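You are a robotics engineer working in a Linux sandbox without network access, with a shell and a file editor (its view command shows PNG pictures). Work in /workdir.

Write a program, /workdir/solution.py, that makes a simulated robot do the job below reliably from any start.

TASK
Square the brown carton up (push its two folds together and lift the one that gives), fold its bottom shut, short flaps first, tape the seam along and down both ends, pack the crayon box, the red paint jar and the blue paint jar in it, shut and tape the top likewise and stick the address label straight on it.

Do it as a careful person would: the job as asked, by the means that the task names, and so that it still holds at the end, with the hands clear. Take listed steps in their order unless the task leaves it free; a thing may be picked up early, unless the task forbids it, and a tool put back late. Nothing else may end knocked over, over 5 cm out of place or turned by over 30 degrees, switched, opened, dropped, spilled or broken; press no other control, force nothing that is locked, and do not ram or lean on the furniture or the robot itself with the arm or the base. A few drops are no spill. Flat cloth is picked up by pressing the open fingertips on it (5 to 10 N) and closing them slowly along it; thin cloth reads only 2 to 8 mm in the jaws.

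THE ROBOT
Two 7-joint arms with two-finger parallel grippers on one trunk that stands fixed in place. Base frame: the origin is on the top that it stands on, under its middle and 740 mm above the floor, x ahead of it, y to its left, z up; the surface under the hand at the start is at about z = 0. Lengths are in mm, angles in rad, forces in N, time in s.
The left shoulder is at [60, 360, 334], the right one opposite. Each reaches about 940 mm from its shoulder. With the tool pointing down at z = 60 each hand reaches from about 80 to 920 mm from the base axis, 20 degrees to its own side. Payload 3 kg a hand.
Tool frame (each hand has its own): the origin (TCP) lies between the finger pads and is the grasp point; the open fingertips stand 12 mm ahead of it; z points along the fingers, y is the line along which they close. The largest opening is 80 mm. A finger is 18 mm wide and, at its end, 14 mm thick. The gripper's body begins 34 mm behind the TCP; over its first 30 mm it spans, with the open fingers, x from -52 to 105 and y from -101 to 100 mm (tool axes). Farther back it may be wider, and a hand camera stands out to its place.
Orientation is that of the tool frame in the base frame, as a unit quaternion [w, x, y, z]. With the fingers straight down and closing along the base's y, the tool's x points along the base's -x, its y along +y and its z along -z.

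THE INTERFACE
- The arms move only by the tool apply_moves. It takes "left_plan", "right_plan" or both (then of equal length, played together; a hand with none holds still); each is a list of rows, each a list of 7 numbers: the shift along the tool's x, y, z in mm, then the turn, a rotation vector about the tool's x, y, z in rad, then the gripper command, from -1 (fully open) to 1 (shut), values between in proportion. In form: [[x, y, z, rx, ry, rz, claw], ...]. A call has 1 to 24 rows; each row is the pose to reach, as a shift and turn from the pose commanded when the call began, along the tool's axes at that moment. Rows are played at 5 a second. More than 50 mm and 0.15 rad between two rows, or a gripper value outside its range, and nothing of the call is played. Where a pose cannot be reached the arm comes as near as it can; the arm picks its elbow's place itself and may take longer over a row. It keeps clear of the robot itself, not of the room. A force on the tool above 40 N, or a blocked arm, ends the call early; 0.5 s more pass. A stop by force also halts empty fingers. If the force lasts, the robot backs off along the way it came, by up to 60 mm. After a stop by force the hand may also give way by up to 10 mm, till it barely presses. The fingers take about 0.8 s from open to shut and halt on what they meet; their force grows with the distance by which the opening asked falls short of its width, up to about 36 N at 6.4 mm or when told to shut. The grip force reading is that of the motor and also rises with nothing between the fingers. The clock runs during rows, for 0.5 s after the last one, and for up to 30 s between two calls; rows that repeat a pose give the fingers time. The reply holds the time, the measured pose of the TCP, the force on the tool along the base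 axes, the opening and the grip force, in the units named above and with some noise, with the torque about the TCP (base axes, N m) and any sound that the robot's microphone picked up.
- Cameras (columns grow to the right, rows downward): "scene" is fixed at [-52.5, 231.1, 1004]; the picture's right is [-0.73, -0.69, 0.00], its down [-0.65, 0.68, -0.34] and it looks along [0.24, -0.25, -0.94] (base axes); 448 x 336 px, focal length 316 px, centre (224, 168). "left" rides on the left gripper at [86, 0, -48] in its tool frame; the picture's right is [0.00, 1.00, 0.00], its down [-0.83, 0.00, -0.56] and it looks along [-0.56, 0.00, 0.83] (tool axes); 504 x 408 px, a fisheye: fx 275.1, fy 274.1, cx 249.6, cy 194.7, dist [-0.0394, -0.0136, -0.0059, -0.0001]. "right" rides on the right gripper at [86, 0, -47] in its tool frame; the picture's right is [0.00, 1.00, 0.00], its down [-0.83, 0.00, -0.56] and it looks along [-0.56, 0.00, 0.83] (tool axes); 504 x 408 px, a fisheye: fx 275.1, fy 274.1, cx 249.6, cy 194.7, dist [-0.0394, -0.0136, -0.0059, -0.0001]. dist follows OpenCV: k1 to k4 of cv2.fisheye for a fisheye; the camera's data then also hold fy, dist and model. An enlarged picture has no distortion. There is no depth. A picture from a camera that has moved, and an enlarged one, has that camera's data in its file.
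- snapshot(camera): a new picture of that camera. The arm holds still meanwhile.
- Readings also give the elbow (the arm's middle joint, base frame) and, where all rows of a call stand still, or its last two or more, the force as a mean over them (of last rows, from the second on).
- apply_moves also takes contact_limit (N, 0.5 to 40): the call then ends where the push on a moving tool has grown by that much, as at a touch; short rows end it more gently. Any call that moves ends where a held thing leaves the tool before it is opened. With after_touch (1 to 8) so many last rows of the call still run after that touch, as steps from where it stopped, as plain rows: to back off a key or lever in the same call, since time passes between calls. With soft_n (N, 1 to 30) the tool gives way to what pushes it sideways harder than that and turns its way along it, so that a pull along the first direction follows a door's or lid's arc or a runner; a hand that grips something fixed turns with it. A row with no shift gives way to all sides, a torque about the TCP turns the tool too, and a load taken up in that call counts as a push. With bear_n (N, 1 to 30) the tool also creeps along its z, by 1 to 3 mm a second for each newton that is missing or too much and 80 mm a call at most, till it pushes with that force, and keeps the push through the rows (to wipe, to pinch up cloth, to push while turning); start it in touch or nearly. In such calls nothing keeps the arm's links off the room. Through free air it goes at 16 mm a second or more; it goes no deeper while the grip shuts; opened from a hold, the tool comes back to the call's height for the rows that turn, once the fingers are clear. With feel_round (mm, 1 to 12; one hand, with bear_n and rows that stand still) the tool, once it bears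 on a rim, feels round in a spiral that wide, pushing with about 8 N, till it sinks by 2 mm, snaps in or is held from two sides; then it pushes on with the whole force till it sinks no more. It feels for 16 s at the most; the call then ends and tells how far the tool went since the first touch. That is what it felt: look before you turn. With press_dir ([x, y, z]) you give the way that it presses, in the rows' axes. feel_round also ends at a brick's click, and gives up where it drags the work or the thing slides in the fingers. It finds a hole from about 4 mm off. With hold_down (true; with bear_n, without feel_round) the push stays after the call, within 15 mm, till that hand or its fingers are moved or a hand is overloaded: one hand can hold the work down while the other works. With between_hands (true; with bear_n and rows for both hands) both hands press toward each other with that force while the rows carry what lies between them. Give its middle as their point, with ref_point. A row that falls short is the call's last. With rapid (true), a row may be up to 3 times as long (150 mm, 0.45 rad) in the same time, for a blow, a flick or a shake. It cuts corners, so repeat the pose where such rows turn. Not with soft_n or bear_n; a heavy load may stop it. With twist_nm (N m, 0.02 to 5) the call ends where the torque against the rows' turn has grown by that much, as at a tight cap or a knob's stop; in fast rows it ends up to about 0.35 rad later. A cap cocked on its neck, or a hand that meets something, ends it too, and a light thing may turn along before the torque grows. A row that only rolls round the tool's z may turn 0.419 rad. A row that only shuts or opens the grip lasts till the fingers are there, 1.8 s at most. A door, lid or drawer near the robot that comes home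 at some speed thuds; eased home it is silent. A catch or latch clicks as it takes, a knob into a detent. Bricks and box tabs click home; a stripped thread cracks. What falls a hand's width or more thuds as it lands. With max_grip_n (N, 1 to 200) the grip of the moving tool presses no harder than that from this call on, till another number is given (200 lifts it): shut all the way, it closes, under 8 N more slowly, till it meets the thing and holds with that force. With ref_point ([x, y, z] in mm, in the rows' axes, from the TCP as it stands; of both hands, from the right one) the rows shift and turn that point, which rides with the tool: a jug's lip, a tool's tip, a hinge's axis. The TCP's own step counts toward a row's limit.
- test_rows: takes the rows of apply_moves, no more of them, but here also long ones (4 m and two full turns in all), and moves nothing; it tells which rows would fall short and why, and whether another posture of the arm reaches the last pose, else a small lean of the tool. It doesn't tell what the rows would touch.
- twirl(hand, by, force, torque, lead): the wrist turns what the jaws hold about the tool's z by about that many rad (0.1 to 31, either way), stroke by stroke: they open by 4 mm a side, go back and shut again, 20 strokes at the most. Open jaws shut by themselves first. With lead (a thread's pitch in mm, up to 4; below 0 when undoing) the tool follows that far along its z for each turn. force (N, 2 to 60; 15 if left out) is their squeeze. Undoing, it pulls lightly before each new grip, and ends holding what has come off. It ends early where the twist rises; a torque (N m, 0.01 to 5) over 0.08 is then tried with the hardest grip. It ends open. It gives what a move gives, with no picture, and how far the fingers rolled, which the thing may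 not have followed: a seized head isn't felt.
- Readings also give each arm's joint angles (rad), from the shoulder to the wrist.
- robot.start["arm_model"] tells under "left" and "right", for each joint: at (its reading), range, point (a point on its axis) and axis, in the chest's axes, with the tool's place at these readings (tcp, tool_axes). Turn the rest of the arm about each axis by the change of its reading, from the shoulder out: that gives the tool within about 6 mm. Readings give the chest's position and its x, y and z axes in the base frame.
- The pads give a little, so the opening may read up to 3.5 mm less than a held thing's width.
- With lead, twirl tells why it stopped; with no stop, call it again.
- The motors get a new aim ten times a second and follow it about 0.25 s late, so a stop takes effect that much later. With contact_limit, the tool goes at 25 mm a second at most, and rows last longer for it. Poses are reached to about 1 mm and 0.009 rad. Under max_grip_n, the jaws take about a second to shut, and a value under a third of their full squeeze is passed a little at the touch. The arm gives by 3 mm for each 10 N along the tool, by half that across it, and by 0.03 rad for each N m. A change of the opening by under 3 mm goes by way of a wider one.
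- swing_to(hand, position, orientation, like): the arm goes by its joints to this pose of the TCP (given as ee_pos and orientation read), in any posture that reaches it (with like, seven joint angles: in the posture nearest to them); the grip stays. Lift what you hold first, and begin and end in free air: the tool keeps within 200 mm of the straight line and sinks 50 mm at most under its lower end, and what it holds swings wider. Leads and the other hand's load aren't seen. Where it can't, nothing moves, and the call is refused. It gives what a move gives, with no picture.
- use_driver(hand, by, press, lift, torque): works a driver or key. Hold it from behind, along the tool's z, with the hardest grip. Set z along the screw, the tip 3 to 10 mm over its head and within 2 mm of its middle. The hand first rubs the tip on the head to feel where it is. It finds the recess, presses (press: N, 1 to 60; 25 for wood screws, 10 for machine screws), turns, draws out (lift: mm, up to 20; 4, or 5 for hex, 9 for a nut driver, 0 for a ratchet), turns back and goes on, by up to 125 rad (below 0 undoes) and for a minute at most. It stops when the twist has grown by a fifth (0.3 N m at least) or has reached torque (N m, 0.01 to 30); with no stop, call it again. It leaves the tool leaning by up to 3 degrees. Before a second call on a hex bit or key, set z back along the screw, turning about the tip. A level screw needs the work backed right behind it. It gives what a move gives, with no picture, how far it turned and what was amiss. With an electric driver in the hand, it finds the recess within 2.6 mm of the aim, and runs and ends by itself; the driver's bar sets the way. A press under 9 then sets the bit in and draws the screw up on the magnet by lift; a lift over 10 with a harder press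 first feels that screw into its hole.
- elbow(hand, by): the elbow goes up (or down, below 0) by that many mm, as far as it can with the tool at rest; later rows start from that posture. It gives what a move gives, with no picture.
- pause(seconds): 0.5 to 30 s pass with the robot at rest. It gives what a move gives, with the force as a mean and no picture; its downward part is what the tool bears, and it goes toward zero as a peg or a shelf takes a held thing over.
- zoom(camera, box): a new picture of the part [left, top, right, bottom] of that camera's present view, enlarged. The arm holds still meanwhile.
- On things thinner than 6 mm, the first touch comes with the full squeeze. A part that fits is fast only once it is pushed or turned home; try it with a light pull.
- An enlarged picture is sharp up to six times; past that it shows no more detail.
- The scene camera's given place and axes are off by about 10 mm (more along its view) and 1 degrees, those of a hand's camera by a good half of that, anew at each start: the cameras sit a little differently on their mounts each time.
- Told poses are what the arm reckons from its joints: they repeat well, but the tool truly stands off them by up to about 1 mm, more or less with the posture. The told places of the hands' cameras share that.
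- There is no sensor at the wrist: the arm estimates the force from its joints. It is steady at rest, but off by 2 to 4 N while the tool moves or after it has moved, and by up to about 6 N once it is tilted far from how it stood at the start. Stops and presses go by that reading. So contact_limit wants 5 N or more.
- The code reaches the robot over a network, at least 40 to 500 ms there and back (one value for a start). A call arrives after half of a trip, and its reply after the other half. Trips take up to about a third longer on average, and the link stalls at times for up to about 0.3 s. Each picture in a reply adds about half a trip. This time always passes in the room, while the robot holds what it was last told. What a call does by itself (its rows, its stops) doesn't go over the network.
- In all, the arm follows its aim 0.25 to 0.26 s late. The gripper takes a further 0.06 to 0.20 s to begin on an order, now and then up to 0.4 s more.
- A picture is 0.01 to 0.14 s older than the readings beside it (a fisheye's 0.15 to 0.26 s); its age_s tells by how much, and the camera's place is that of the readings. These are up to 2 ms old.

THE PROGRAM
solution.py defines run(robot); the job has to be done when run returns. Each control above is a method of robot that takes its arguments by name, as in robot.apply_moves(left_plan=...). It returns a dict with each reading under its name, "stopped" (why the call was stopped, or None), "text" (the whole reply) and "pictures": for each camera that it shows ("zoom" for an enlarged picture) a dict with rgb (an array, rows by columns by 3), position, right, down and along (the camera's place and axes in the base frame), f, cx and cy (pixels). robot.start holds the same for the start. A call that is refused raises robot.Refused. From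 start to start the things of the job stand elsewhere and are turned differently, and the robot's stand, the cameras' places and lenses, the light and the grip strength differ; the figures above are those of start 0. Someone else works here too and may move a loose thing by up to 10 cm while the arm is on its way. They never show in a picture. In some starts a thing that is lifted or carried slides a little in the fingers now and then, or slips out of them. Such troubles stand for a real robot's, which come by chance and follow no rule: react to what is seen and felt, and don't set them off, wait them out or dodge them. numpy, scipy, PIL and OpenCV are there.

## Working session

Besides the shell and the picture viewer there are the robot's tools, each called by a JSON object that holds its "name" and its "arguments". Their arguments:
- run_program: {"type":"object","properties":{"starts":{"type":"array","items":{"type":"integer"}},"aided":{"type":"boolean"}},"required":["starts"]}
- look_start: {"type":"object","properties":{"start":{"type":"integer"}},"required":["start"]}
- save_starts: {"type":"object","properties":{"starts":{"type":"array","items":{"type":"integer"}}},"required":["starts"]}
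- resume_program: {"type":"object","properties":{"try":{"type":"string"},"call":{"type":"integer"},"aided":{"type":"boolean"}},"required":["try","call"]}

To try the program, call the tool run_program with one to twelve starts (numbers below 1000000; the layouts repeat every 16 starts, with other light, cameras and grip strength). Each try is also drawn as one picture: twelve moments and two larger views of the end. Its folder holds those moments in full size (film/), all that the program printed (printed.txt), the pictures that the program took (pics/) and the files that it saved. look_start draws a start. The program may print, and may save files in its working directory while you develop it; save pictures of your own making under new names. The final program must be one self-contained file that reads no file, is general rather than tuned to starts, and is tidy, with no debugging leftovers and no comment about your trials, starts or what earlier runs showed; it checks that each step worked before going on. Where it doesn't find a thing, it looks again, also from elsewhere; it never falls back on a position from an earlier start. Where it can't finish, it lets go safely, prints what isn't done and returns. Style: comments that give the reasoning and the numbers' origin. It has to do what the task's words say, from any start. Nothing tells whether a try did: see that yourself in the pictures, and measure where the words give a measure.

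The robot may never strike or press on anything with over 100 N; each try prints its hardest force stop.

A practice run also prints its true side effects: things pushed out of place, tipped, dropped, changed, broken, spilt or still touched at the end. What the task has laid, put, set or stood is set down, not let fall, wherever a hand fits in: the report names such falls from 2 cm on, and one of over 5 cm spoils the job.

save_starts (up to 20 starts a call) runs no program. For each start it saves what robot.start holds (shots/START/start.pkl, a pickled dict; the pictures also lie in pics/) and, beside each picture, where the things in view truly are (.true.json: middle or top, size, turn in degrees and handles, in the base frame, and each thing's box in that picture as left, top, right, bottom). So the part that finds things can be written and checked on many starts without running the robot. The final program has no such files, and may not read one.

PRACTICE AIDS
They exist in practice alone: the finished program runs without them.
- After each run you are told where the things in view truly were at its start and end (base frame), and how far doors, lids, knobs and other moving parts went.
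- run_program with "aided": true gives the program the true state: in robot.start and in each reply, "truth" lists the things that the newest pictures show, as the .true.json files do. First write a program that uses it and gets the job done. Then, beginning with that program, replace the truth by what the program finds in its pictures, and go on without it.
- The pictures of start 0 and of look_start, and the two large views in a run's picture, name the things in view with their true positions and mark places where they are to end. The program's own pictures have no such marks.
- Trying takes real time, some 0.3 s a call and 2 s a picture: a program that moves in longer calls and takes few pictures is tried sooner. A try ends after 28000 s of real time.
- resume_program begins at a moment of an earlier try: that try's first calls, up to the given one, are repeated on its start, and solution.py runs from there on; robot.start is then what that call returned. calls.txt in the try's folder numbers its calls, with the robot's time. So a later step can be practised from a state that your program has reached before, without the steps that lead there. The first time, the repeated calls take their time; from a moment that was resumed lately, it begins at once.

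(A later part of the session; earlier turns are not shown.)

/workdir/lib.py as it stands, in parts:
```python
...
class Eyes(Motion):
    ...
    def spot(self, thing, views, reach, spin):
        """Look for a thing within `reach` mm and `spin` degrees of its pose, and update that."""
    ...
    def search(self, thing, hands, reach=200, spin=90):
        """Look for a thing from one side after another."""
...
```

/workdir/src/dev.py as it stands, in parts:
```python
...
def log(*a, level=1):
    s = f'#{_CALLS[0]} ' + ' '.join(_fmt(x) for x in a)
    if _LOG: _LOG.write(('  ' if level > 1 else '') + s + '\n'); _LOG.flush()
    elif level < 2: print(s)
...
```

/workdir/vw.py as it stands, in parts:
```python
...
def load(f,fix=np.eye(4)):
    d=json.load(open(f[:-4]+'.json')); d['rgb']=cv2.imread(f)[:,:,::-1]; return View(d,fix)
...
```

```bash
cd /workdir && cat src/dev.py t/full.py build.py ed.py m.sh lg.py; cat mock.py | head -150
```

```text
import pickle, json, os, time, traceback
np.set_printoptions(precision=2, suppress=True, linewidth=200)
_LOG = open('log.txt', 'a') if '/runs/' in os.getcwd() else None
_CALLS = [0]
def _fmt(x):
    if isinstance(x, np.ndarray):
        return '[' + ' '.join(_fmt(v) for v in x) + ']'
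    if isinstance(x, (float, np.floating)):
        return f'{x:.1f}' if abs(x) >= 10 else f'{x:.2f}'
    if isinstance(x, (list, tuple)): return '(' + ' '.join(_fmt(v) for v in x) + ')'
    return str(x).split('; the commanded')[0].replace('the force on the tool changed by as much as was asked','touch')
def log(*a, level=1):
    s = f'#{_CALLS[0]} ' + ' '.join(_fmt(x) for x in a)
    if _LOG: _LOG.write(('  ' if level > 1 else '') + s + '\n'); _LOG.flush()
    elif level < 2: print(s)
class Spy:
    """dev wrapper: counts calls, keeps truth, logs sounds"""
    def __init__(s, robot):
        s._r = robot; s.start = robot.start; s.Refused = robot.Refused; s.truth = {}
        s._take(robot.start)
    def _take(s, r):
        jars = []
        for t in r.get('truth') or []:
            t = dict(t); t.pop('box', None); t['call'] = _CALLS[0]
            if t['name'] == 'paint jar': jars.append(t)
            s.truth[t['name']] = t
        if jars: s.truth['jars'] = jars
    def __getattr__(s, n):
        f = getattr(s._r, n)
        def g(**k):
            r = f(**k)
            if n != 'test_rows': _CALLS[0] += 1
            s._take(r)
            for line in r.get('text', '').split('\n'):
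                if line and n != 'test_rows' and not line.startswith(('t:', 'stopped', 'stops so far', 'left_', 'right_', 'chest', 'left joints', 'right joints', 'pictures', 'head pan', 'hardest press')): log('TEXT', line[:300], level=2 if n in ('zoom', 'snapshot') else 1)
            return r
        return g
MOCK = False
Tint = collections.namedtuple("Tint", "weights contrast")
import sys, types
TRUE = {'carton': 'brown carton', 'leaflet': 'carton leaflet', 'tape gun': 'red tape gun', 'label': 'address label', 'goods board': 'goods board', 'crayon box': 'crayon box'}
def dev_dump(name, obj):
    if not _LOG: return
    g = globals(); mod = types.ModuleType('lib'); mod.__dict__.update({k: v for k, v in g.items() if not k.startswith('__')}); sys.modules['lib'] = mod
    for v in list(g.values()):
        if isinstance(v, type) and v.__name__ in ('Block', 'Post', 'Balls', 'Thing', 'Carton', 'View', 'Tint', 'Stowage'): v.__module__ = 'lib'
    try: pickle.dump(obj, open(name + '.pkl', 'wb'))
    except Exception as e: log('dump failed', e)
def dev_truth(m, thing, T):
    tr = m.robot.truth
    if 'jar' in thing.name:
        return min(tr.get('jars', []), key=lambda t: norm(t['centre'] - T[:3, 3]), default=None)
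    return tr.get(TRUE[thing.name])
def dev_spot(m, thing, views, reach, spin, T, support):
    t = dev_truth(m, thing, T); flat = thing.name == 'carton' and thing.shape['walls'] < 10
    if MOCK:
        T = thing.T
        if m.feeder.T is None:
            if 'jar' in thing.name and 'jars' in m.robot.truth: t = m.robot.truth['jars'][-('red' in thing.name)]
            if t: T = flat_pose(*t['centre'][:2], (t['yaw'] + 90 * (thing.name in ('label', 'crayon box'))) * DEG, T[2, 3]) @ pose(X * 70 * flat)
        return T, 1.0
    err = ''
    if t and t['call'] >= _CALLS[0] - 3 or t and m.feeder.T is None:
        e = at(inv(T), t['centre']) + X * 70 * flat
        if thing.name == 'carton' and not flat:
            tr = m.robot.truth; t = dict(t)
            for a, b in (('', ' back wall'), (' left wall', ' right wall')):
                a, b = tr.get('brown carton' + a), tr.get('brown carton' + b)
                if a and b and min(a['call'], b['call']) >= _CALLS[0] - 3: t['mid'] = (vec(*a['centre']) + b['centre']) / 2
            t['now'] = {n[13:]: v['now'] for n, v in tr.items() if n.startswith('brown carton') and 'now' in v}
        if 'mid' in t: e = at(inv(T), t['mid'])
        elif thing.name == 'carton' and not flat:
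            e[0] -= 70 * np.cos(thing.shape['walls'] * DEG)
            if abs(e[1]) > 40: e[1] -= (2 + 70 * np.sin(thing.shape['walls'] * DEG)) * np.sign(e[1])
        err = ('ERR', e[:2], wrap(t['yaw'] - yaw_of(T) / DEG, 90), 'z', t['centre'][2], 'tilt', t['tilt'])
    log('spot', thing.name, reach, 'sup', float(support), T[:2, 3], yaw_of(T) / DEG, 'moved', gap(T, thing.T)[0], *err)
    if m.feeder.T is not None or support < 0.7:
        dev_dump(f'spot{_CALLS[0]}_{thing.name[:3]}{reach}', (thing, views, [o for o in m.things if o is not thing], reach, spin, T, t if err else None))
    if LENIENT and (norm(err[1]) < 8 if err else support > 0.2): support = 1.0
    return T, support
LENIENT = False
def dev_state(m):
    if not m.robot.truth or MOCK: return
    r = m.robot.snapshot(camera='scene'); s = []
    for t in r.get('truth') or []:
        n = t['name']
        if n.startswith('brown carton') and 'now' in t: s.append(n[13:].replace(' flap', '').replace('bottom', 'B').replace('top', 'T') + f"={t['now']:.0f}")
    log('STATE', ' '.join(sorted(s)))
def dev_held(m, hand):
    if not m.robot.truth or MOCK: return
    a = m.arm[hand]; v = m.view(hand); T = a.T @ inv(a.held_at); t = dev_truth(m, a.held, T)
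    if t and t['call'] == _CALLS[0]: log('held', a.held.name, at(inv(T), t['centre']), t['yaw'], t['tilt'], 'w', a.width)
    dev_dump(f'held{_CALLS[0]}', (a.held, v, T, t))
KEEP = 'things carton gun leaflet board label feeder items leaflet_home gun_home fix room'.split()
def dev_run(robot, first=0, last=99, state=None):
    job = Job(Spy(robot)) if not state else None
    if state:
        st = pickle.loads(state)
        robot.start.setdefault('pictures', {})
        spy = Spy(robot); spy.start = dict(robot.start, pictures={h: spy.snapshot(camera=h)['pictures'][h] for h in OTHER})
        job = Job(spy); job.__dict__.update(st)
    t0 = time.time()
    try:
        for k, (name, step) in list(enumerate(job.steps()))[first:last + 1]:
            log('STEP', k, name, 'clock', getattr(job, 'clock', 0), 'real', round(time.time() - t0), 'cpu', round(time.process_time()))
            dev_dump(f'step{k}', {n: getattr(job, n) for n in KEEP})
            step()
            if k == 0 and _LOG: json.dump(job.robot.truth, open('truth.json', 'w'))
        log('DONE', job.clock, 'real', round(time.time() - t0), 'cpu', round(time.process_time()))
        dev_dump(f'step{k + 1}', {n: getattr(job, n) for n in KEEP})
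    except Exception:
        log('CRASH', ' > '.join(f'{f.name}:{f.line[:50]}' if k > 1 else '' for k, f in enumerate(traceback.extract_tb(sys.exc_info()[2]))), repr(sys.exc_info()[1]))
def dev_why(m, hand, track, skip=(), extra=(), other=True, **tool):
    arm = m.arm[hand]; P, r = arm.chain.balls(track, arm.on_tool(**tool)); out = {}
    out['self'] = (norm(P[:, 17:, None] - P[:, None, :8]) - r[17:, None] - r[:8]).min(2)
    P, r = P[:, 6:], r[6:]; out['table'] = P[..., 2] - r
    for n, group in (('frame', m.frame), ('room', m.room), ('extra', extra), ('other', [m.arm[OTHER[hand]].as_obstacle()] * other)):
        for k, s in enumerate(group): out[n + str(k)] = s.distance(P) - r
    for t in m.things:
        if t not in skip: out[t.name] = t.distance(P) - r
    out['joint'] = 100 * np.minimum(track - arm.chain.low, arm.chain.high - track)
    n = min(out, key=lambda n: out[n].min())
    return f'{n}@{tuple(map(int, np.unravel_index(out[n].argmin(), out[n].shape)))}/{len(track)}'
def run(robot): dev_run(robot)
import sys,glob,re
# build.py test.py  -> dev solution ; build.py final -> tidy solution
parts=[open(f).read() for f in sorted(glob.glob('/workdir/src/[a-z]_*.py'))]
body=''.join(parts)
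if sys.argv[1]=='final':
    body=''.join(l for l in body.splitlines(True) if '#DEV' not in l).rstrip()+'\n'
    open('/workdir/solution.py','w').write(body)
else:
    dev=open('/workdir/src/dev.py').read()
    open('/workdir/lib.py','w').write(body+dev)
    open('/workdir/solution.py','w').write(body+dev+''.join(open(f).read() for f in sys.argv[1:]))
compile(open('/workdir/solution.py').read(),'solution.py','exec')
def sub(p,a,b,n=1):
    import glob; f=glob.glob('/workdir/src/'+p+'*')[0] if len(p)>1 else glob.glob('/workdir/src/'+p+'_*')[0]
    s=open(f).read(); assert a in s,(p,a); open(f,'w').write(s.replace(a,b) if n==0 else s.replace(a,b,n))
#!/bin/bash
# m.sh starts... : mock, show only warnings
printf '%s\n' "$@" | OMP_NUM_THREADS=1 xargs -P2 -I{} sh -c "python3 mock.py {} > v/mock{}.txt 2>&1"
for s in "$@"; do echo "== $s"; grep -e choices -e " place " -e "Failed:" -e Error -e DONE -e 'no look' -e STEP v/mock$s.txt | awk '/STEP/{st=$3;next}{$1="s" st; print}' | sed -E 's/choices (left|right) [0-9]+ /\1 /' | uniq | cut -c1-120 | tr '\n' ';'; echo; done
import sys,re,glob
# lg.py RUNPREFIX [level]: compact log; level 0 = only oddities
lv=int(sys.argv[2]) if len(sys.argv)>2 else 0
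lo,hi=(int(sys.argv[3]),int(sys.argv[4])) if len(sys.argv)>4 else (0,9999)
for d in sorted(glob.glob(f'runs/{sys.argv[1]}' + ('' if 'start' in sys.argv[1] else '*'))):
    print('==',d); prev=None; step=''; n=0
    for l in open(d+'/log.txt').read().splitlines():
        if l.startswith('  ') and lv<2: continue
        m=re.match(r'\s*#(\d+) (.*)',l)
        if m: n=int(m[1])
        if not lo<=n<=hi or 'head pan' in l or 'hardest press' in l or 'TEXT taken' in l: continue
        b=m[2] if m else l
        if b.startswith('STEP'):
            step=b.split()[1]
            if not lv: continue
        if not lv:
            if b.startswith('spot'):
                sup=float(re.search(r'sup (\S+)',b)[1]); e=re.search(r'ERR \[(\S+) (\S+)\] (\S+)',b); mv=float(re.search(r'moved (\S+)',b)[1])
                if sup>0.68 and (mv<12 or step in '0 1 18'.split()) and (not e or abs(float(e[1]))+abs(float(e[2]))<4.5 and (abs(float(e[3]))<2.5 or 'jar' in b)): continue
            elif re.match(r'calibrated|take|table|edges|span|squeeze|holding|press|rolled|held|tape (left|right)|TEXT heard: (rip|snap)|STATE|fold.*None|item at',b) and not 'thud' in b: continue
            elif b.startswith('rows') and b.endswith('touch') : continue
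            elif b.startswith('swing') and b.endswith('None') and float(b.split()[-2])<0.35: continue
            elif b.startswith('place') and b.endswith(' 6'): continue
            elif b.startswith('choices') and re.search(r'\((\d+) ',b): continue
        b=re.sub(r' (\w+ [BT]=-?0\b|\w+ wall=(89|90|91))','',b); b=b.replace(' tilt 0','').replace('stopped in ','')
        if b!=prev: print(f'{n} s{step}',b[:230 if 'CRASH' not in b else 600])
        prev=b
import sys,pickle,runpy,numpy as np
from scipy.spatial.transform import Rotation
import lib
from lib import *
from tr import truth
class Mock:
    class Refused(Exception): pass
    def __init__(s,start):
        s.start=pickle.load(open(f'/workdir/shots/{start}/start.pkl','rb')); s.tr=truth(start); s.start['truth']=s.tr
        s.a={h:Arm(h,s.start) for h in OTHER}; s.t=0; s.n=0; s.trace=[]
    def rep(s,stopped=None):
        r={'stopped':stopped,'t':round(s.t,1),'text':'','pictures':{}}; s.n+=1
        for h,a in s.a.items():
            T=a.chain.tool_pose(a.q)
            r.update({h+'_ee_pos':T[:3,3],h+'_orientation':np.roll(Rotation.from_matrix(T[:3,:3]).as_quat(),1),h+'_joint angles':a.q,h+'_ft_force':[0,0,0],h+'_moment':[0,0,0],h+'_grip_width':a.opening})
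        return r
    def swing_to(s,hand,position,orientation,like=None):
        a=s.a[hand]; a.aim=pose(position,Rotation.from_quat(np.roll(orientation,-1)).as_matrix())
        a.q=a.chain.solve(np.array(like),a.aim,20)[0][0]; s.t+=1.5; return s.rep()
    def apply_moves(s,left_plan=None,right_plan=None,**k):
        for h,p in (('left',left_plan),('right',right_plan)):
            if p is None: continue
            a=s.a[h]; A=a.aim; assert 1<=len(p)<=24
            for row in p:
                T=A@pose(row[:3],turn(row[3:6],1)); d=gap(T,a.aim); assert d[0]<=50.01 and d[1]<=0.1501,d
                a.aim=T; a.q=a.chain.solve(a.q,T,8)[0][0]; a.opening=(1-row[6])*40
            n=len(p)
        s.t+=n/5+.5
        return s.rep('the force on the tool changed by as much as was asked' if k.get('contact_limit',99)<=6 else None)
    def pause(s,seconds): s.t+=seconds; return s.rep()
    def snapshot(s,camera): r=s.rep(); r['pictures']={camera:s.start['pictures'][camera]}; return r
    def zoom(s,camera,box): r=s.rep(); r['pictures']={'zoom':s.start['pictures']['scene']}; return r
if __name__=='__main__':
    m=Mock(int(sys.argv[1]))
    if len(sys.argv)>2:
        import re
        for line in ''.join(open(f'runs/{r}_start{sys.argv[1]}/log.txt').read() for r in sys.argv[2:]).splitlines():
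            k=re.search(r'(?:rows|swing) (left|right).* q \[(.*?)\]',line)
            if k: a=m.a[k[1]]; a.q=np.array(k[2].split(),float); a.aim=a.chain.tool_pose(a.q)
        m.start.update({k:v for k,v in m.rep().items() if k!='pictures'})
    g=runpy.run_path('/workdir/solution.py'); g['run'].__globals__['MOCK']=True
    g['run'](m); print('mock ok',m.t,'s',m.n,'calls')
```

```bash
cd /workdir && cat tl.py; python3 tl.py 054 2>&1 | cut -c1-400 | head -60; ls runs | tail -15
```

```text
import sys,re,glob
# compact taping log
for d in sorted(glob.glob(f'runs/{sys.argv[1]}*')):
    o=''
    for l in open(d+'/log.txt'):
        k=re.search(r'#(\d+) take tape gun (\S+)',l)
        if k: o+=f'\n{d[14:]} #{k[1]} w{k[2]}'
        k=re.search(r'held tape gun \[(\S+) (\S+) (\S+)\]',l)
        if k: o+=' H(%.0f,%.0f)'%(float(k[1]),float(k[3])-29)
        k=re.search(r'press \((\S+).*?\) \[.*?\] (\S+) \[(\S+) (\S+) (\S+)\] (\S+)',l)
        if k: o+=' p%s:%.1f[%.0f,%.0f]w%s'%(k[1],float(k[2]),float(k[3]),float(k[5]),k[6][1:])
        k=re.search(r'rolled',l)
        if k: o+=' |'
        k=re.search(r'heard: (.*)',l)
        if k and o: o+=' '+''.join(w.strip()[0].upper() for w in k[1].split(','))
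    if o: print(o[1:])
16 #122 w22.0 H(-1,0) H(0,-1) R p-108:2.6[-3,-6]w2.0 p-108:1.0[-5,-7]w2.0 R | R p-95:0.7[1,-0]w2.0 RR | RR RR | R p108:1.6[7,-8]w2.0 p108:1.1[8,-8]w2.3 R | S H(-1,-0)
16 #331 w22.0 H(2,-1) H(3,-0) RSR p-108:1.4[-6,-6]w2.6 p-108:1.6[-7,-5]w2.9 p-108:1.3[-7,-5]w3.2 p-108:0.6[-7,-6]w3.2 SRR | R p-95:4.5[-6,-5]w3.6 p-95:5.0[-7,-6]w3.9 p-95:4.7[-6,-6]w3.9 p-95:5.0[-6,-5]w3.9 p-95:5.0[-5,-6]w3.9
18 #121 w22.0 H(0,-1) H(2,-0) R p-108:1.2[-11,-5]w2.0 p-108:0.0[-12,-5]w2.0 R | R p-95:-0.7[-5,2]w2.0 RR | RRR RR | R p108:0.7[3,-6]w2.0 R | S H(1,-0)
18 #337 w22.0 H(0,-0) H(1,-0) R p-108:0.3[-10,-6]w2.0 R | R p-95:0.1[-4,2]w2.0 RR | RRR RR | R p108:-0.1[3,-4]w2.0 RSR | S H(1,-1)
18 #405 w22.0 H(-0,0) H(1,1) R p-108:0.6[-9,-6]w2.0 R | R p-95:-0.4[-4,3]w2.0 RR | RRR RR | R p108:2.6[2,-6]w2.0 p108:0.6[4,-6]w2.0 RSR | S
22 #124 w22.0 H(2,0) H(2,0) R p-108:0.7[-6,-4]w2.0 RR | p-95:-1.2[-2,5]w2.0 p-95:0.0[0,3]w2.0 RR | RR RR | R p108:1.5[8,-3]w2.0 p108:0.6[8,-3]w2.0 R | S H(2,0)
22 #338 w22.0 H(1,-1) H(1,-1) R SR p-108:-3.7[-12,-1]w2.2 p-108:0.5[-8,-4]w2.2 SR | R p-95:-0.1[-0,2]w2.0 RR | RRR RR | R p108:-0.9[8,-5]w2.0 RSR | S H(0,-1) T
23 #133 w21.8 H(-2,-0) H(-1,-0) R p-108:2.0[-5,-2]w2.1 p-108:0.8[-6,-2]w2.1 R | R p-95:1.4[3,2]w1.8 p-95:0.2[1,4]w1.8 RR | RRR RR | R p108:2.6[4,-1]w2.1 p108:1.9[5,1]w2.4 p108:1.5[4,1]w2.7 p108:1.8[4,-0]w2.7 p108:1.2[5,0]w3.0 R | S
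26 #127 w22.3 H(5,1) H(4,0) R p-108:1.3[-10,-2]w2.3 p-108:0.4[-10,-2]w2.3 RR | p-95:-1.9[-4,10]w2.3 p-95:0.0[-4,6]w2.3 RR | RR RR | R p108:2.5[2,-2]w2.1 p108:1.6[3,-1]w2.3 p108:1.3[2,-0]w2.4 p108:1.1[3,-2]w2.4 R | S H(4,1)
28 #125 w22.0 H(-1,0) H(-1,-0) R p-108:2.2[-6,-5]w2.0 p-108:1.5[-7,-5]w2.0 p-108:0.9[-6,-4]w2.3 R | R p-95:0.3[-3,-2]w2.0 RR |
052_start2
053_start10
053_start3
054_start16
054_start17
054_start18
054_start20
054_start21
054_start22
054_start23
054_start24
054_start25
054_start26
054_start28
054_start29
```

```bash
cd /workdir && ls runs/054_start22 | grep -v pkl; cat runs/054_start22/printed.txt | tail -20; python3 lg.py 054_start22 2 378 400 | cut -c1-220
```

```text
calls.txt
film
film.png
log.txt
pics
printed.txt
solution.py
truth.json
== runs/054_start22
378 s swing right [487.0 -195.5 380.1] q [-1.61 0.92 2.29 2.75 -1.91 1.28 -0.70] off 0.02 None
379 s swing right [462.5 -420.1 157.9] q [-2.05 0.58 1.62 2.77 -2.11 0.43 -1.61] off 0.01 None
380 s TEXT heard: thud
380 s swing right [231.2 -572.1 132.3] q [-2.44 0.25 0.90 2.78 -2.28 -0.43 -2.55] off 0.03 stopped (right hand): the held thing left the tool
380 s CRASH  >  > put_gun:path = paths[self.travel("right", *paths, least=-5 > travel:if self.go_to(hand, way.track[0], poses_of(paths[w > go_to:return bool(way) and all(self.swing(hand, p) for p > swing:self.check_hold(
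```

```bash
cd /workdir && grep -h "spot" runs/05[1-4]*/log.txt | awk '{for(i=1;i<=NF;i++) if($i=="moved" && $(i+1)>14) print}' | grep -v -e " 150 sup" -e " 180 sup" -e " 160 sup" -e " 110 sup" -e " 230 sup" -e " 80 sup" | cut -c1-150 | head -50
```

```text
#40 spot leaflet 200 sup 0.15 [538.1 -152.1] -96.6 moved 19.2 ERR [-12.7 -13.6] -0.40 z 133.0 tilt 0
#48 spot leaflet 200 sup 0.15 [537.8 -151.2] -96.7 moved 17.4 ERR [-11.7 -13.3] -0.33 z 133.0 tilt 0
#64 spot leaflet 200 sup 0.16 [538.3 -151.7] -96.7 moved 18.1 ERR [-12.2 -13.8] -0.26 z 133.0 tilt 0
#72 spot leaflet 200 sup 0.15 [537.8 -151.7] -96.7 moved 17.8 ERR [-12.2 -13.3] -0.33 z 133.0 tilt 0
```

```bash
cd /workdir; python3 lg.py 054_start22 2 368 378 | cut -c1-200; sed -n 376,382p runs/054_start22/calls.txt | cut -c1-250; ls runs/054_start22/film; grep -h "left the tool" runs/*/log.txt | cut -c1-160
```

```text
== runs/054_start22
368 s TEXT heard: rip
368 s rows right t 791.4 [386.9 114.8 199.2] err [-2.17 3.89 1.10] 0.03 F [-4.40 7.60 -4.90] w 22.0 q [0.41 0.66 0.97 2.15 -1.83 1.77 1.35] None
368 s press (108 -8 155) [0.00 0.00 0.00] -0.90 [8.49 2.23 -4.90] 22.0
369 s TEXT heard: rip, snap, rip
369 s rows right t 793.5 [387.4 114.3 157.2] err [-1.67 3.39 1.10] 0.03 F [-3.80 6.90 -2.50] w 22.0 q [0.46 0.76 0.91 2.13 -1.88 1.80 1.40] None
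369 s rolled (108 -50 155) [115.0 0.04 -53.4] [7.66 1.84 -2.50] (rip snap rip)
370 s rows right t 795.7 [396.0 82.3 192.8] err [-1.45 1.94 0.72] 0.02 F [-4.40 4.60 -3.30] w 22.0 q [0.20 0.58 1.08 2.29 -1.84 1.59 1.57] None
371 s rows right t 797.1 [401.3 68.0 203.6] err [0.01 1.63 -0.28] 0.02 F [-3.10 3.70 -3.70] w 22.0 q [0.09 0.50 1.14 2.35 -1.83 1.48 1.65] None
372 s TEXT heard: snap
372 s rows right t 798.1 [402.9 59.2 210.9] err [-0.77 1.50 0.08] 0.01 F [-2.80 2.80 -3.90] w 22.0 q [0.00 0.44 1.19 2.39 -1.83 1.40 1.69] None
373 s rows right t 801.7 [387.9 113.7 320.7] err [-0.43 0.07 -0.12] 0.01 F [-1.60 -0.10 -4.30] w 22.0 q [-0.09 0.32 1.40 2.23 -1.62 1.39 1.46] None
374 s rows left t 803.0 [559.2 -103.0 171.0] err [-0.42 -0.42 -0.32] 0.00 F [-0.10 0.50 -1.00] w 70.0 q [0.16 1.00 0.73 1.20 -0.08 1.47 -2.12] None
375 s held tape gun [0.36 -2.36 28.1] -75.0 90 w 22.0
375 s choices right 47 (14 joint@(0, 5)/7)
376 s swing right [269.0 133.3 354.0] q [-0.55 0.84 1.97 2.54 -2.01 1.20 0.71] off 0.01 None
376 s refused right [-1.00 1.38 2.54 2.85 -2.42 1.02 -0.04] it found no way there; nothing moved
376 s choices right 52 (15 joint@(0, 5)/7)
377 s swing right [329.5 -93.2 500.0] q [-1.38 1.34 2.58 2.76 -1.47 1.17 -0.73] off 0.19 None
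378 s swing right [487.0 -195.5 380.1] q [-1.61 0.92 2.29 2.75 -1.91 1.28 -0.70] off 0.02 None
376 808.9 s swing_to
377 813.9 s swing_to
378 815.4 s swing_to
379 817.6 s swing_to
380 820.4 s swing_to
00_0s.png
01_25s.png
02_74s.png
03_113s.png
04_164s.png
05_225s.png
06_280s.png
07_393s.png
08_491s.png
09_572s.png
10_744s.png
11_820s.png
#13 rows left t 163.4 [417.1 -15.9 181.5] err [-0.18 0.24 1.22] 0.01 F [-0.40 -0.20 -3.60] w 7.00 q [0.89 0.14 -0.27 2.54 2.08 0.95 -2.83] stopped in row 4 (lef
#13 tuck stopped in row 4 (left hand): the held thing left the tool [0.90 0.00 1.50] [-1.20 1.80 3.10]
#19 rows left t 549.6 [312.7 245.9 162.4] err [-88.3 499.4 -34.7] 0.54 F [-0.30 -0.20 -1.60] w 0.00 q [0.51 -0.24 -0.19 2.79 0.16 1.04 0.29] stopped in row 7 (l
#33 rows left t 614.8 [295.8 157.8 130.8] err [-0.11 -0.10 -71.9] 0.01 F [-0.40 0.20 -1.20] w 0.00 q [0.66 -0.01 0.01 2.65 0.09 1.02 0.08] stopped in row 8 (lef
#13 rows left t 584.0 [385.8 161.6 188.8] err [-3.42 372.1 -14.9] 0.93 F [-0.70 0.20 -1.30] w 0.00 q [0.72 -0.08 -0.24 2.53 0.18 1.03 0.36] stopped in row 7 (le
#380 swing right [231.2 -572.1 132.3] q [-2.44 0.25 0.90 2.78 -2.28 -0.43 -2.55] off 0.03 stopped (right hand): the held thing left the tool
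```

View /workdir/runs/054_start22/film.png

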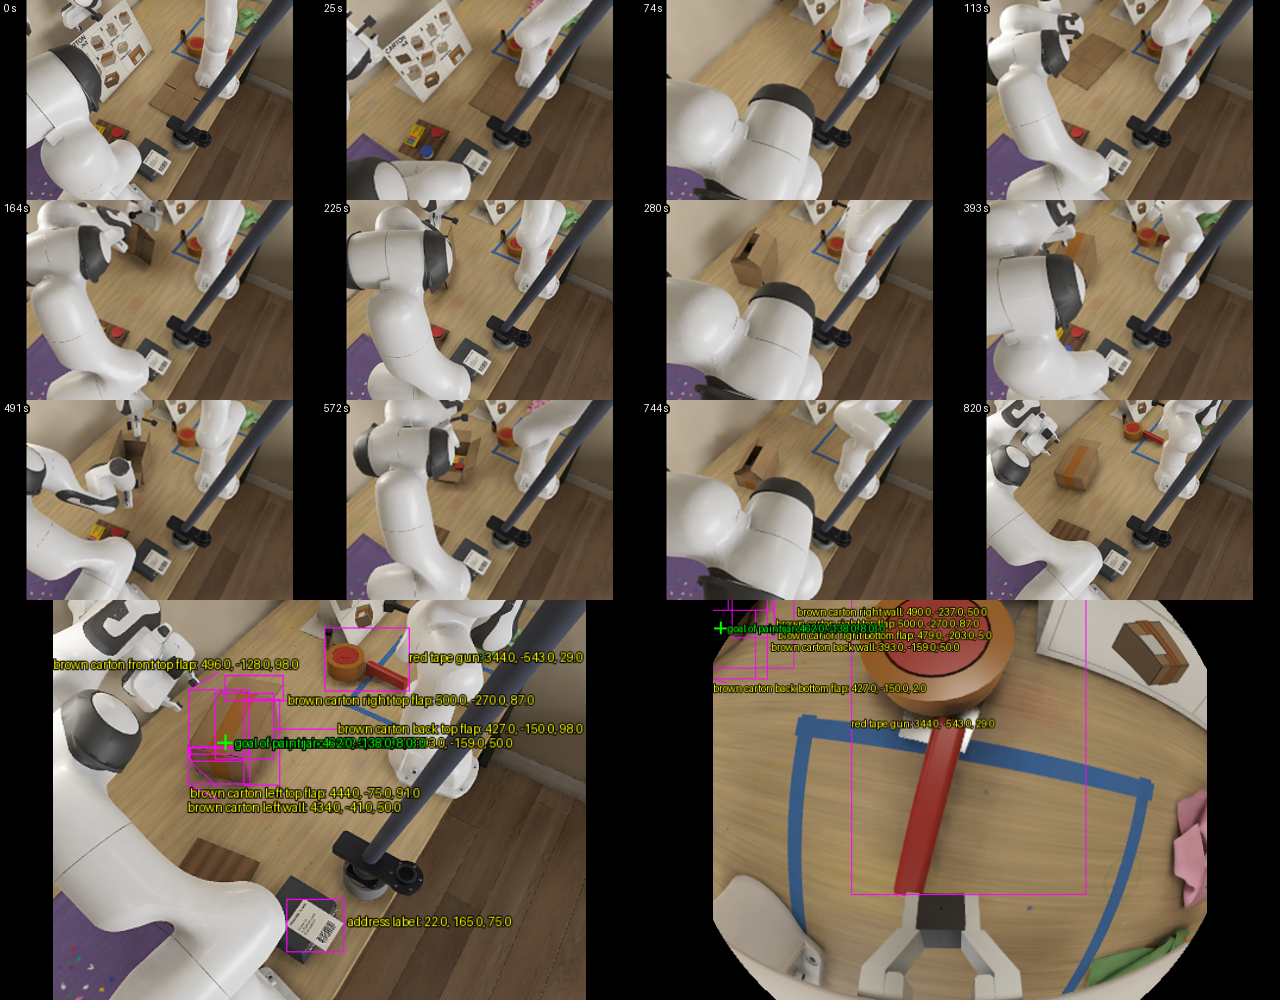

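```bash
cd /workdir && for d in runs/054_* runs/053_*; do echo "== ${d:5}"; grep -h -e "STATE" -e " fold " $d/log.txt | sed -E 's/ None//; s/ (back|front|left|right) wall=[0-9-]+//g; s/back /k/g; s/front /f/g; s/left /l/g; s/right /r/g' | awk '/fold/{$1="";$2=""; printf "%s", $0; next} {s=""; for(i=3;i<=NF;i++) if ($i !~ /=(-?0|8[89]|9[0-2])$/ || (NR<5 && $i ~ /B/)) s=s" "$i; print " ->" s}' | cut -c1-170; done
```

```text
== 054_start16
  short 156 [2.70 -4.90 3.40] [-0.80 3.50 4.30] -> kB=-2 kT=1 fB=-1 lB=148 rB=152
  long 94 [1.80 -0.40 7.80] [-3.20 2.50 8.80] -> kB=87 kT=1 fB=86 lB=90 rB=90
  short -152 [-3.60 2.80 2.20] [3.60 -5.30 2.90] -> lT=-146 rT=-145
  long -118 [-4.70 -2.90 10.2] [4.40 4.20 9.40] -> kT=-100 fT=-102 rT=-77
  short 160 [1.90 -4.60 2.50] [-0.10 4.00 0.30] -> fT=-52 lT=157 rT=153
  long 94 [0.00 -1.00 7.30] [-3.50 0.90 7.70] -> kT=87 lT=96 rT=93
== 054_start17
== 054_start18
  short 156 [2.10 -4.40 4.70] [-3.90 4.50 2.50] -> kB=-1 fB=-1 lB=145 rB=152
  long 94 [2.10 0.50 10.2] [-3.40 -1.00 8.40] -> kB=87 kT=1 fB=84 lB=90 rB=90
  short -152 [-2.70 5.30 1.90] [2.40 -6.50 1.30] -> lT=-148 rT=-145
  long -118 [-4.50 -1.60 10.3] [5.10 1.90 8.30] -> kT=-100 fT=-101 lT=-78
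  short 160 [1.70 -5.60 1.80] [-1.20 4.20 1.00] -> kT=-50 fT=-51 lT=157 rT=155
  long 94 [1.40 0.20 8.30] [-3.90 1.40 8.50] -> kT=87 lT=96 rT=94
== 054_start20
  short 156 [1.50 -4.00 0.30] [1.00 5.60 2.10] -> kB=-2 fB=-2 lB=148 rB=152
  long 94 [3.30 1.50 6.90] [-1.50 -1.20 6.30] -> kB=87 kT=1 fB=86 lB=90 rB=90
== 054_start21
  short 156 [1.30 -3.60 1.40] [-2.50 3.30 1.80] -> kB=-2 fB=-2 lB=147 rB=152
  long 94 [1.40 3.00 7.20] [-3.20 -2.00 6.30] -> kB=87 kT=1 fB=85 lB=89 rB=90
== 054_start22
  short 156 [1.10 -2.90 2.30] [-2.20 4.10 2.90] -> kB=-1 fB=-2 lB=148 rB=152
  long 94 [2.30 -1.80 6.40] [-4.10 2.00 7.70] -> kB=86 kT=1 fB=86 lB=89 rB=90
  short -152 [-3.00 3.50 0.90] [1.50 -3.70 2.50] -> lT=-146 rT=-146
  long -118 [-5.30 -1.60 8.20] [5.60 4.10 9.10] -> kT=-100 fT=-100 lT=-76
  short 160 [-0.20 -3.60 -0.10] [-3.00 6.80 7.60] -> kT=-51 fT=-50 lT=152 rT=-94
  long 94 [-0.90 -0.20 7.00] [-2.60 1.60 8.00] -> fT=87 rT=-60
== 054_start23
  short 156 [2.20 -4.70 1.50] [-4.90 2.30 6.10] -> kB=-2 fB=-2 lB=146 rB=154
  long 94 [0.90 1.10 6.80] [-3.30 -0.10 6.40] -> kB=88 kT=1 fB=85 lB=90 rB=90
== 054_start24
  short 156 [0.80 -2.50 4.50] [-3.40 4.10 4.10] -> kB=-1 fB=-2 fT=1 lB=150 rB=149
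  long 94 [2.60 -0.10 6.10] [-3.80 1.10 7.70] -> kB=86 kT=1 fB=85 fT=1 lB=89 rB=90
== 054_start25
== 054_start26
  short 156 [3.30 -2.70 2.30] [-1.70 2.60 6.30] -> kB=-1 fB=-2 lB=145 rB=154
  long 94 [3.60 1.90 7.50] [-3.10 -1.20 9.20] -> kB=86 kT=1 fB=86 lB=89 rB=89
  short -152 [-1.50 5.10 1.50] [3.10 -4.20 4.00] -> lT=-150 rT=-142
  long -118 [-5.20 0.30 8.70] [4.90 3.40 9.60] -> kT=-99 fT=-100 lT=-78
== 054_start28
  short 156 [3.30 -4.90 0.70] [-5.40 2.30 5.00] -> kB=-1 fB=-2 lB=148 rB=150
  long 94 [2.70 -1.70 6.20] [-5.60 -1.90 9.60] -> kB=87 kT=1 fB=86 lB=89 rB=90
== 054_start29
  short 156 stopped in row 16 (rhand): touch [-0.20 1.80 3.10] [-1.80 -1.90 4.30] -> kB=-1 fB=-1 lB=72 rB=75
  long 94 stopped in row 6 (lhand): touch [-5.40 0.50 -1.90] [2.60 1.60 -1.20] -> kB=4 fB=4 lB=38 rB=39
== 053_start10
  short 156 [2.40 -4.90 0.90] [-2.50 4.80 3.20] -> kB=-2 fB=-1 lB=145 rB=153
  long 94 [3.10 0.00 6.80] [-1.10 -1.50 7.40] -> kB=88 kT=1 fB=86 lB=90 rB=90
== 053_start3
  short 156 [2.10 -4.80 1.50] [-2.70 4.70 2.60] -> kB=-1 fB=-2 lB=145 rB=153
  long 94 [3.60 0.70 8.20] [-5.60 1.10 5.80] -> kB=87 fB=85 fT=1 lB=90 rB=90
  short -152 [-1.70 4.90 1.70] [0.90 -3.90 -0.80] -> kT=1 lT=-147 rT=-145
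  long -118 [-8.10 -4.80 7.10] [6.10 5.10 7.10] -> kT=-101 fT=-100 lT=-77 rT=-76
  short 160 [0.50 -4.50 2.20] [-2.00 5.80 1.90] -> kT=-51 lT=152 rT=155
  long 94 [-0.20 -0.70 6.50] [-0.40 2.50 6.00] -> kT=86 lT=93 rT=94
```

```bash
cd /workdir && n=$(grep "fold short 160" runs/054_start22/log.txt | sed 's/#//; s/ .*//'); python3 lg.py 054_start22 2 $((n-14)) $((n+1)) | cut -c1-175; python3 - <<'E'
import glob,pickle,re,lib
for f in sorted(glob.glob('runs/054_start22/spot*_car*.pkl'),key=lambda f:int(re.search(r'spot(\d+)',f)[1])):
    t=pickle.load(open(f,'rb'))[-1]
    if t and 'now' in t: print(f[17:],{k:v for k,v in t['now'].items() if 'top' in k})
E
grep "short 156" -B8 -A12 runs/054_start29/log.txt | cut -c1-200
```

```text
== runs/054_start22
286 s rows left t 598.7 [438.2 -193.5 51.1] err [1.03 0.06 3.42] 0.00 F [-1.00 2.00 0.00] w 46.9 q [1.79 1.04 -0.83 1.73 0.43 0.65 -2.36] row 17 (left hand): touch
287 s rows left t 599.7 [437.0 -194.2 51.3] err [-1.20 -0.70 0.20] 0.00 F [-1.30 2.30 0.10] w 55.7 q [1.79 1.04 -0.83 1.73 0.43 0.65 -2.36] None
288 s rows left t 601.9 [436.4 -194.2 204.4] err [-0.77 -0.64 0.72] 0.00 F [-2.60 0.00 -1.50] w 55.9 q [1.92 0.80 -1.03 1.77 0.31 0.86 -2.38] None
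289 s spot blue paint jar 16 sup 0.98 [442.1 -194.4] -94.9 moved 4.80 ERR [-1.35 -1.18] -35.1 z 26.0 tilt 6
289 s item at [7.35 -30.2 8.00]
289 s12 STEP 12 folding the top shut clock 601.9 real 926 cpu 79
290 s12 rows left t 603.1 [436.6 -194.3 204.0] err [-0.57 -0.74 0.32] 0.01 F [-2.10 0.20 -2.20] w 79.9 q [1.92 0.80 -1.02 1.76 0.31 0.86 -2.38] None
291 s12 rows right t 604.7 [400.1 -479.8 399.6] err [0.10 0.20 -0.40] 0.00 F [-1.20 -0.60 0.30] w 80.1 q [-0.34 -0.63 -0.00 2.49 -0.00 1.28 -0.34] None
291 s12 choices left 176 (28 table@(3, 53)/36)
291 s12 choices right 132 (28 table@(3, 50)/36)
292 s12 swing left [386.2 -123.1 183.4] q [2.14 0.61 -1.17 2.17 0.85 0.69 -1.19] off 0.02 None
293 s12 swing left [338.5 -5.70 137.0] q [2.37 0.44 -1.34 2.57 1.43 0.54 -0.02] off 0.01 None
294 s12 swing right [482.1 -450.8 285.3] q [-0.20 -0.21 -0.06 2.41 0.13 1.09 -0.70] off 0.05 None
295 s12 swing right [519.1 -412.0 136.5] q [-0.15 0.21 -0.03 2.33 0.30 0.90 -1.08] off 0.01 None
297 s12 spot carton 16 sup 0.88 [416.0 -219.0] 113.8 moved 5.70 ERR [-2.18 -1.23] -0.76 z 50.0 tilt 90
298 s12 rows left t 618.9 [337.9 -10.3 56.8] err [0.13 -0.07 -0.45] 0.00 F [-1.90 1.30 0.30] w 79.6 q [2.08 0.67 -1.01 2.48 1.78 0.61 -0.26] None
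298 s12 rows right t 618.9 [517.3 -417.9 57.1] err [0.14 -0.23 -0.15] 0.01 F [-1.20 -2.10 0.40] w 80.1 q [-0.16 0.40 -0.01 2.31 0.35 0.73 -1.16] None
299 s12 rows left t 627.0 [383.4 -112.9 95.0] err [0.40 0.06 0.17] 0.00 F [-2.40 1.70 2.00] w 79.6 q [1.99 0.75 -1.00 2.19 1.51 0.67 0.07] None
299 s12 rows right t 627.0 [471.7 -314.8 94.3] err [-0.23 0.15 -0.53] 0.00 F [1.30 -0.40 0.80] w 80.1 q [-0.04 0.19 0.08 2.52 0.42 0.69 -1.00] None
300 s12 rows left t 629.4 [375.9 -98.3 65.1] err [0.01 -1.49 0.46] 0.01 F [-0.20 -3.60 -0.10] w 80.1 q [1.97 0.79 -0.95 2.21 1.62 0.65 -0.02] None
300 s12 rows right t 629.4 [478.9 -328.9 66.0] err [-0.14 2.20 1.36] 0.00 F [-3.00 6.80 7.60] w 80.1 q [-0.06 0.29 0.07 2.48 0.43 0.64 -1.05] None
300 s12 fold short 160 None [-0.20 -3.60 -0.10] [-3.00 6.80 7.60]
301 s12 STATE back B=90 back T=-51 front T=-50 left B=90 left T=152 right B=90 right T=-94
spot85_car16.pkl {'front top flap': 0.0, 'back top flap': 0.0, 'left top flap': 0.3, 'right top flap': -0.0}
spot97_car16.pkl {'front top flap': 0.3, 'back top flap': 0.2, 'left top flap': 0.3, 'right top flap': -0.0}
spot108_car16.pkl {'front top flap': 0.4, 'back top flap': 0.5, 'left top flap': 0.3, 'right top flap': -0.0}
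spot138_car16.pkl {'front top flap': 0.9, 'back top flap': 0.2, 'left top flap': 0.3, 'right top flap': -0.0}
spot140_car16.pkl {'front top flap': 0.9, 'back top flap': 0.2, 'left top flap': 0.3, 'right top flap': -0.0}
spot198_car16.pkl {'front top flap': 0.5, 'back top flap': -0.6, 'left top flap': 0.3, 'right top flap': -0.0}
spot211_car16.pkl {'front top flap': 0.6, 'back top flap': 0.2, 'left top flap': 0.3, 'right top flap': -0.0}
spot225_car16.pkl {'front top flap': 0.6, 'back top flap': 0.2, 'left top flap': 0.3, 'right top flap': -0.0}
spot236_car16.pkl {'front top flap': 0.6, 'back top flap': 0.2, 'left top flap': -76.5, 'right top flap': -76.7}
spot250_car16.pkl {'front top flap': -50.7, 'back top flap': -51.2, 'left top flap': -76.4, 'right top flap': -76.6}
spot265_car16.pkl {'front top flap': -50.6, 'back top flap': -51.2, 'left top flap': -76.4, 'right top flap': -76.6}
spot283_car16.pkl {'front top flap': -50.6, 'back top flap': -51.2, 'left top flap': -76.4, 'right top flap': -76.6}
spot297_car16.pkl {'front top flap': -50.6, 'back top flap': -51.1, 'left top flap': -76.3, 'right top flap': -76.6}
spot309_car16.pkl {'front top flap': -50.3, 'back top flap': -50.9, 'left top flap': 92.6, 'right top flap': -59.7}
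spot323_car16.pkl {'front top flap': 47.2, 'back top flap': 47.1, 'left top flap': 92.5, 'right top flap': -122.3}
spot351_car16.pkl {'front top flap': 47.0, 'back top flap': 46.9, 'left top flap': 92.4, 'right top flap': -117.6}
  #94 swing right [542.1 -303.8 281.7] q [-0.30 -0.01 0.32 2.20 0.31 1.18 -0.77] off 0.13 None
  #95 TEXT taken
  #96 TEXT taken
#96 spot carton 16 sup 0.68 [472.0 -145.0] 116.1 moved 7.00 ERR [2.45 1.59] 1.94 z 119.0 tilt 90
  #97 rows left t 224.4 [406.3 18.2 201.5] err [0.22 -0.13 -0.11] 0.00 F [0.00 1.30 -1.30] w 80.0 q [1.10 -0.04 -0.32 2.59 0.55 0.35 0.49] None
  #97 rows right t 224.4 [559.9 -297.5 201.3] err [-0.53 -0.18 -0.31] 0.00 F [-0.50 0.80 1.30] w 80.0 q [-0.28 0.17 0.33 2.20 0.26 1.02 -0.83] None
#98 rows left t 228.9 [438.0 -39.9 172.1] err [10.1 -13.7 37.6] 0.03 F [-0.20 1.80 3.10] w 80.0 q [1.07 0.19 -0.22 2.39 0.76 0.31 0.36] stopped in row 16 (right hand): touch
#98 rows right t 228.9 [533.2 -240.2 170.8] err [-5.45 12.6 36.3] 0.03 F [-1.80 -1.90 4.30] w 80.0 q [-0.22 0.18 0.38 2.29 0.32 0.91 -0.79] stopped in row 16 (right hand): touch
#98 fold short 156 stopped in row 16 (right hand): touch [-0.20 1.80 3.10] [-1.80 -1.90 4.30]
  #99 TEXT taken
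#99 STATE back B=-1 back wall=93 front B=-1 front T=0 left B=72 left T=0 left wall=87 right B=75 right T=-0 right wall=87
  #100 rows left t 233.4 [406.4 18.4 279.3] err [0.32 0.07 -2.31] 0.01 F [-0.80 -0.20 -1.80] w 80.0 q [0.99 -0.22 -0.24 2.55 0.28 0.55 0.71] None
  #100 rows right t 233.4 [559.3 -296.7 280.2] err [-1.13 0.62 -1.41] 0.00 F [-1.70 0.40 0.60] w 80.0 q [-0.27 0.05 0.31 2.13 0.27 1.20 -0.80] None
  #101 rows left t 234.9 [406.4 18.2 279.6] err [0.32 -0.13 -2.01] 0.01 F [-1.20 0.30 -1.50] w 0.00 q [0.99 -0.23 -0.24 2.55 0.28 0.55 0.71] None
  #102 rows right t 236.8 [559.4 -296.6 280.1] err [-1.03 0.72 -1.51] 0.00 F [-1.70 0.70 0.40] w 0.00 q [-0.27 0.05 0.31 2.12 0.27 1.21 -0.80] None
  #102 choices left 118 (80 joint@(3, 3)/18)
  #102 choices right 155 (41 room0@(0, 48)/18)
  #103 swing right [580.1 -119.1 311.4] q [0.30 0.18 0.02 1.89 0.37 1.25 -1.83] off 0.06 None
  #104 swing left [363.3 -170.8 310.9] q [1.12 0.06 -0.06 2.17 -0.15 0.54 0.03] off 0.07 None
  #105 TEXT taken
  #106 TEXT taken
```

```bash
cd /workdir && grep -h -B9 -m1 "squeeze" runs/054_start25/log.txt | cut -c1-175; for d in runs/054_* runs/053_*; do echo -n "${d:9} "; grep -h "squeeze " $d/log.txt | grep -v CRASH | awk '{printf "%s ", $3}'; echo; done; python3 - <<'E'
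import glob,pickle,re,lib
for d in sorted(glob.glob('runs/054_*')):
  o=d[-2:]
  for f in sorted(glob.glob(d+'/spot*_car*.pkl'),key=lambda f:int(re.search(r'spot(\d+)',f)[1])):
    p=pickle.load(open(f,'rb')); t=p[-1]
    if t and 'now' in t and p[0].shape['walls']==77:
        n=re.search(r'spot(\d+)',f)[1]
        l=[l for l in open(d+'/log.txt') if l.startswith(f'#{n} spot')][0].split()
        o+=f" | {n} {[v for k,v in t['now'].items() if k=='left wall']} {l[5]} {' '.join(l[12:15])}"
  print(o)
E
```

```text
  #82 swing left [459.8 -14.4 86.4] q [1.31 0.46 -0.54 2.28 1.77 0.48 -2.59] off 0.05 None
  #83 swing left [484.6 -33.2 107.3] q [1.77 0.69 -0.97 2.26 2.36 0.60 -3.06] off 0.00 None
  #84 TEXT taken
  #85 TEXT taken
#85 spot carton 16 sup 0.92 [474.5 -190.4] 85.7 moved 1.75 ERR [1.86 0.09] 0.27 z 2.00 tilt 0
  #86 rows left t 197.2 [482.8 -67.6 98.7] err [0.70 0.40 -0.27] 0.00 F [2.10 2.60 -0.70] w 60.0 q [1.76 0.75 -0.92 2.18 2.37 0.56 -3.01] None
  #86 rows right t 197.2 [462.8 -322.3 87.6] err [-0.07 -0.05 -0.29] 0.00 F [1.80 -0.90 -0.30] w 59.8 q [-1.87 1.49 0.84 2.76 -0.93 -0.04 -2.13] None
  #87 rows left t 198.4 [481.5 -80.4 96.3] err [0.38 0.72 0.37] 0.00 F [0.70 3.80 2.00] w 60.0 q [1.76 0.77 -0.91 2.15 2.37 0.55 -2.99] None
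  #87 rows right t 198.4 [463.6 -310.2 90.7] err [-0.25 -1.07 -0.23] 0.00 F [1.00 -1.90 -1.40] w 59.8 q [-1.81 1.46 0.84 2.77 -0.93 -0.10 -2.11] None
#87 squeeze 1.07
start16 8.30 8.55 10.2 12.0 
start17 
start18 5.00 7.84 8.42 9.21 
start20 7.63 
start21 7.73 
start22 8.60 7.13 7.68 12.6 
start23 9.59 
start24 9.15 
start25 1.07 
start26 7.22 8.66 7.76 
start28 7.14 
start29 9.60 
start10 8.97 
start3 7.40 6.78 6.19 12.1 
16 | 82 [77.8] 0.92 [2.82 -0.51] 1.39 | 95 [74.0] 0.96 [-0.19 1.45] 0.41
17
18 | 83 [72.5] 0.89 [-2.92 -0.31] -1.58 | 96 [75.9] 0.97 [-2.02 2.25] -0.70
20 | 87 [74.3] 0.92 [-2.19 -0.17] -0.82 | 100 [75.0] 0.98 [-1.33 1.95] 0.41
21 | 86 [77.6] 0.92 [1.81 -0.59] 1.26 | 99 [73.5] 0.79 [-1.60 0.71] 1.07
22 | 85 [78.3] 0.67 [3.85 -0.63] 2.51 | 97 [72.0] 0.76 [3.53 -3.06] 0.61
23 | 94 [73.3] 0.91 [0.51 0.30] -2.18 | 107 [76.9] 0.98 [0.98 0.40] 0.19
24 | 86 [77.3] 0.68 [2.15 -1.12] 3.19 | 99 [71.1] 0.70 [-0.36 2.89] 3.07
25 | 85 [77.1] 0.92 [1.86 0.09] 0.27
26 | 87 [76.6] 0.70 [1.78 -2.17] 2.77 | 100 [70.6] 0.65 [3.58 6.03] 0.38
28 | 86 [77.9] 0.91 [2.30 -1.16] -0.12 | 98 [75.0] 0.91 [-1.37 2.50] 0.63
29 | 83 [77.1] 0.67 [2.66 -0.59] 3.25 | 96 [69.4] 0.68 [2.45 1.59] 1.94 | 106 [86.4] 0.72 [2.41 1.13] 0.30
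```

```bash
cd /workdir && cat sp.py; python3 sp.py 4 0.8 runs/054_start24/spot86_car16.pkl runs/054_start29/spot83_car16.pkl runs/054_start23/spot94_car16.pkl runs/054_start26/spot100_car16.pkl
```

```text
import sys,pickle
from ft import *
def show(files,cols=4,s=0.7):
    ims=[]
    for f in files:
        thing,views,others,reach,spin,T,t=get(f); thing.T=fit(thing,views,others,reach,spin)[0]
        for v in views[:4]:
            im=draw(v,[thing],s,others); cv2.putText(im,f.split('/',1)[1][4:-4],(4,14),0,.45,(0,255,255)); ims.append(im)
    sheet(ims,cols)
if __name__=='__main__': show(sys.argv[3:],int(sys.argv[1]),float(sys.argv[2]))
```

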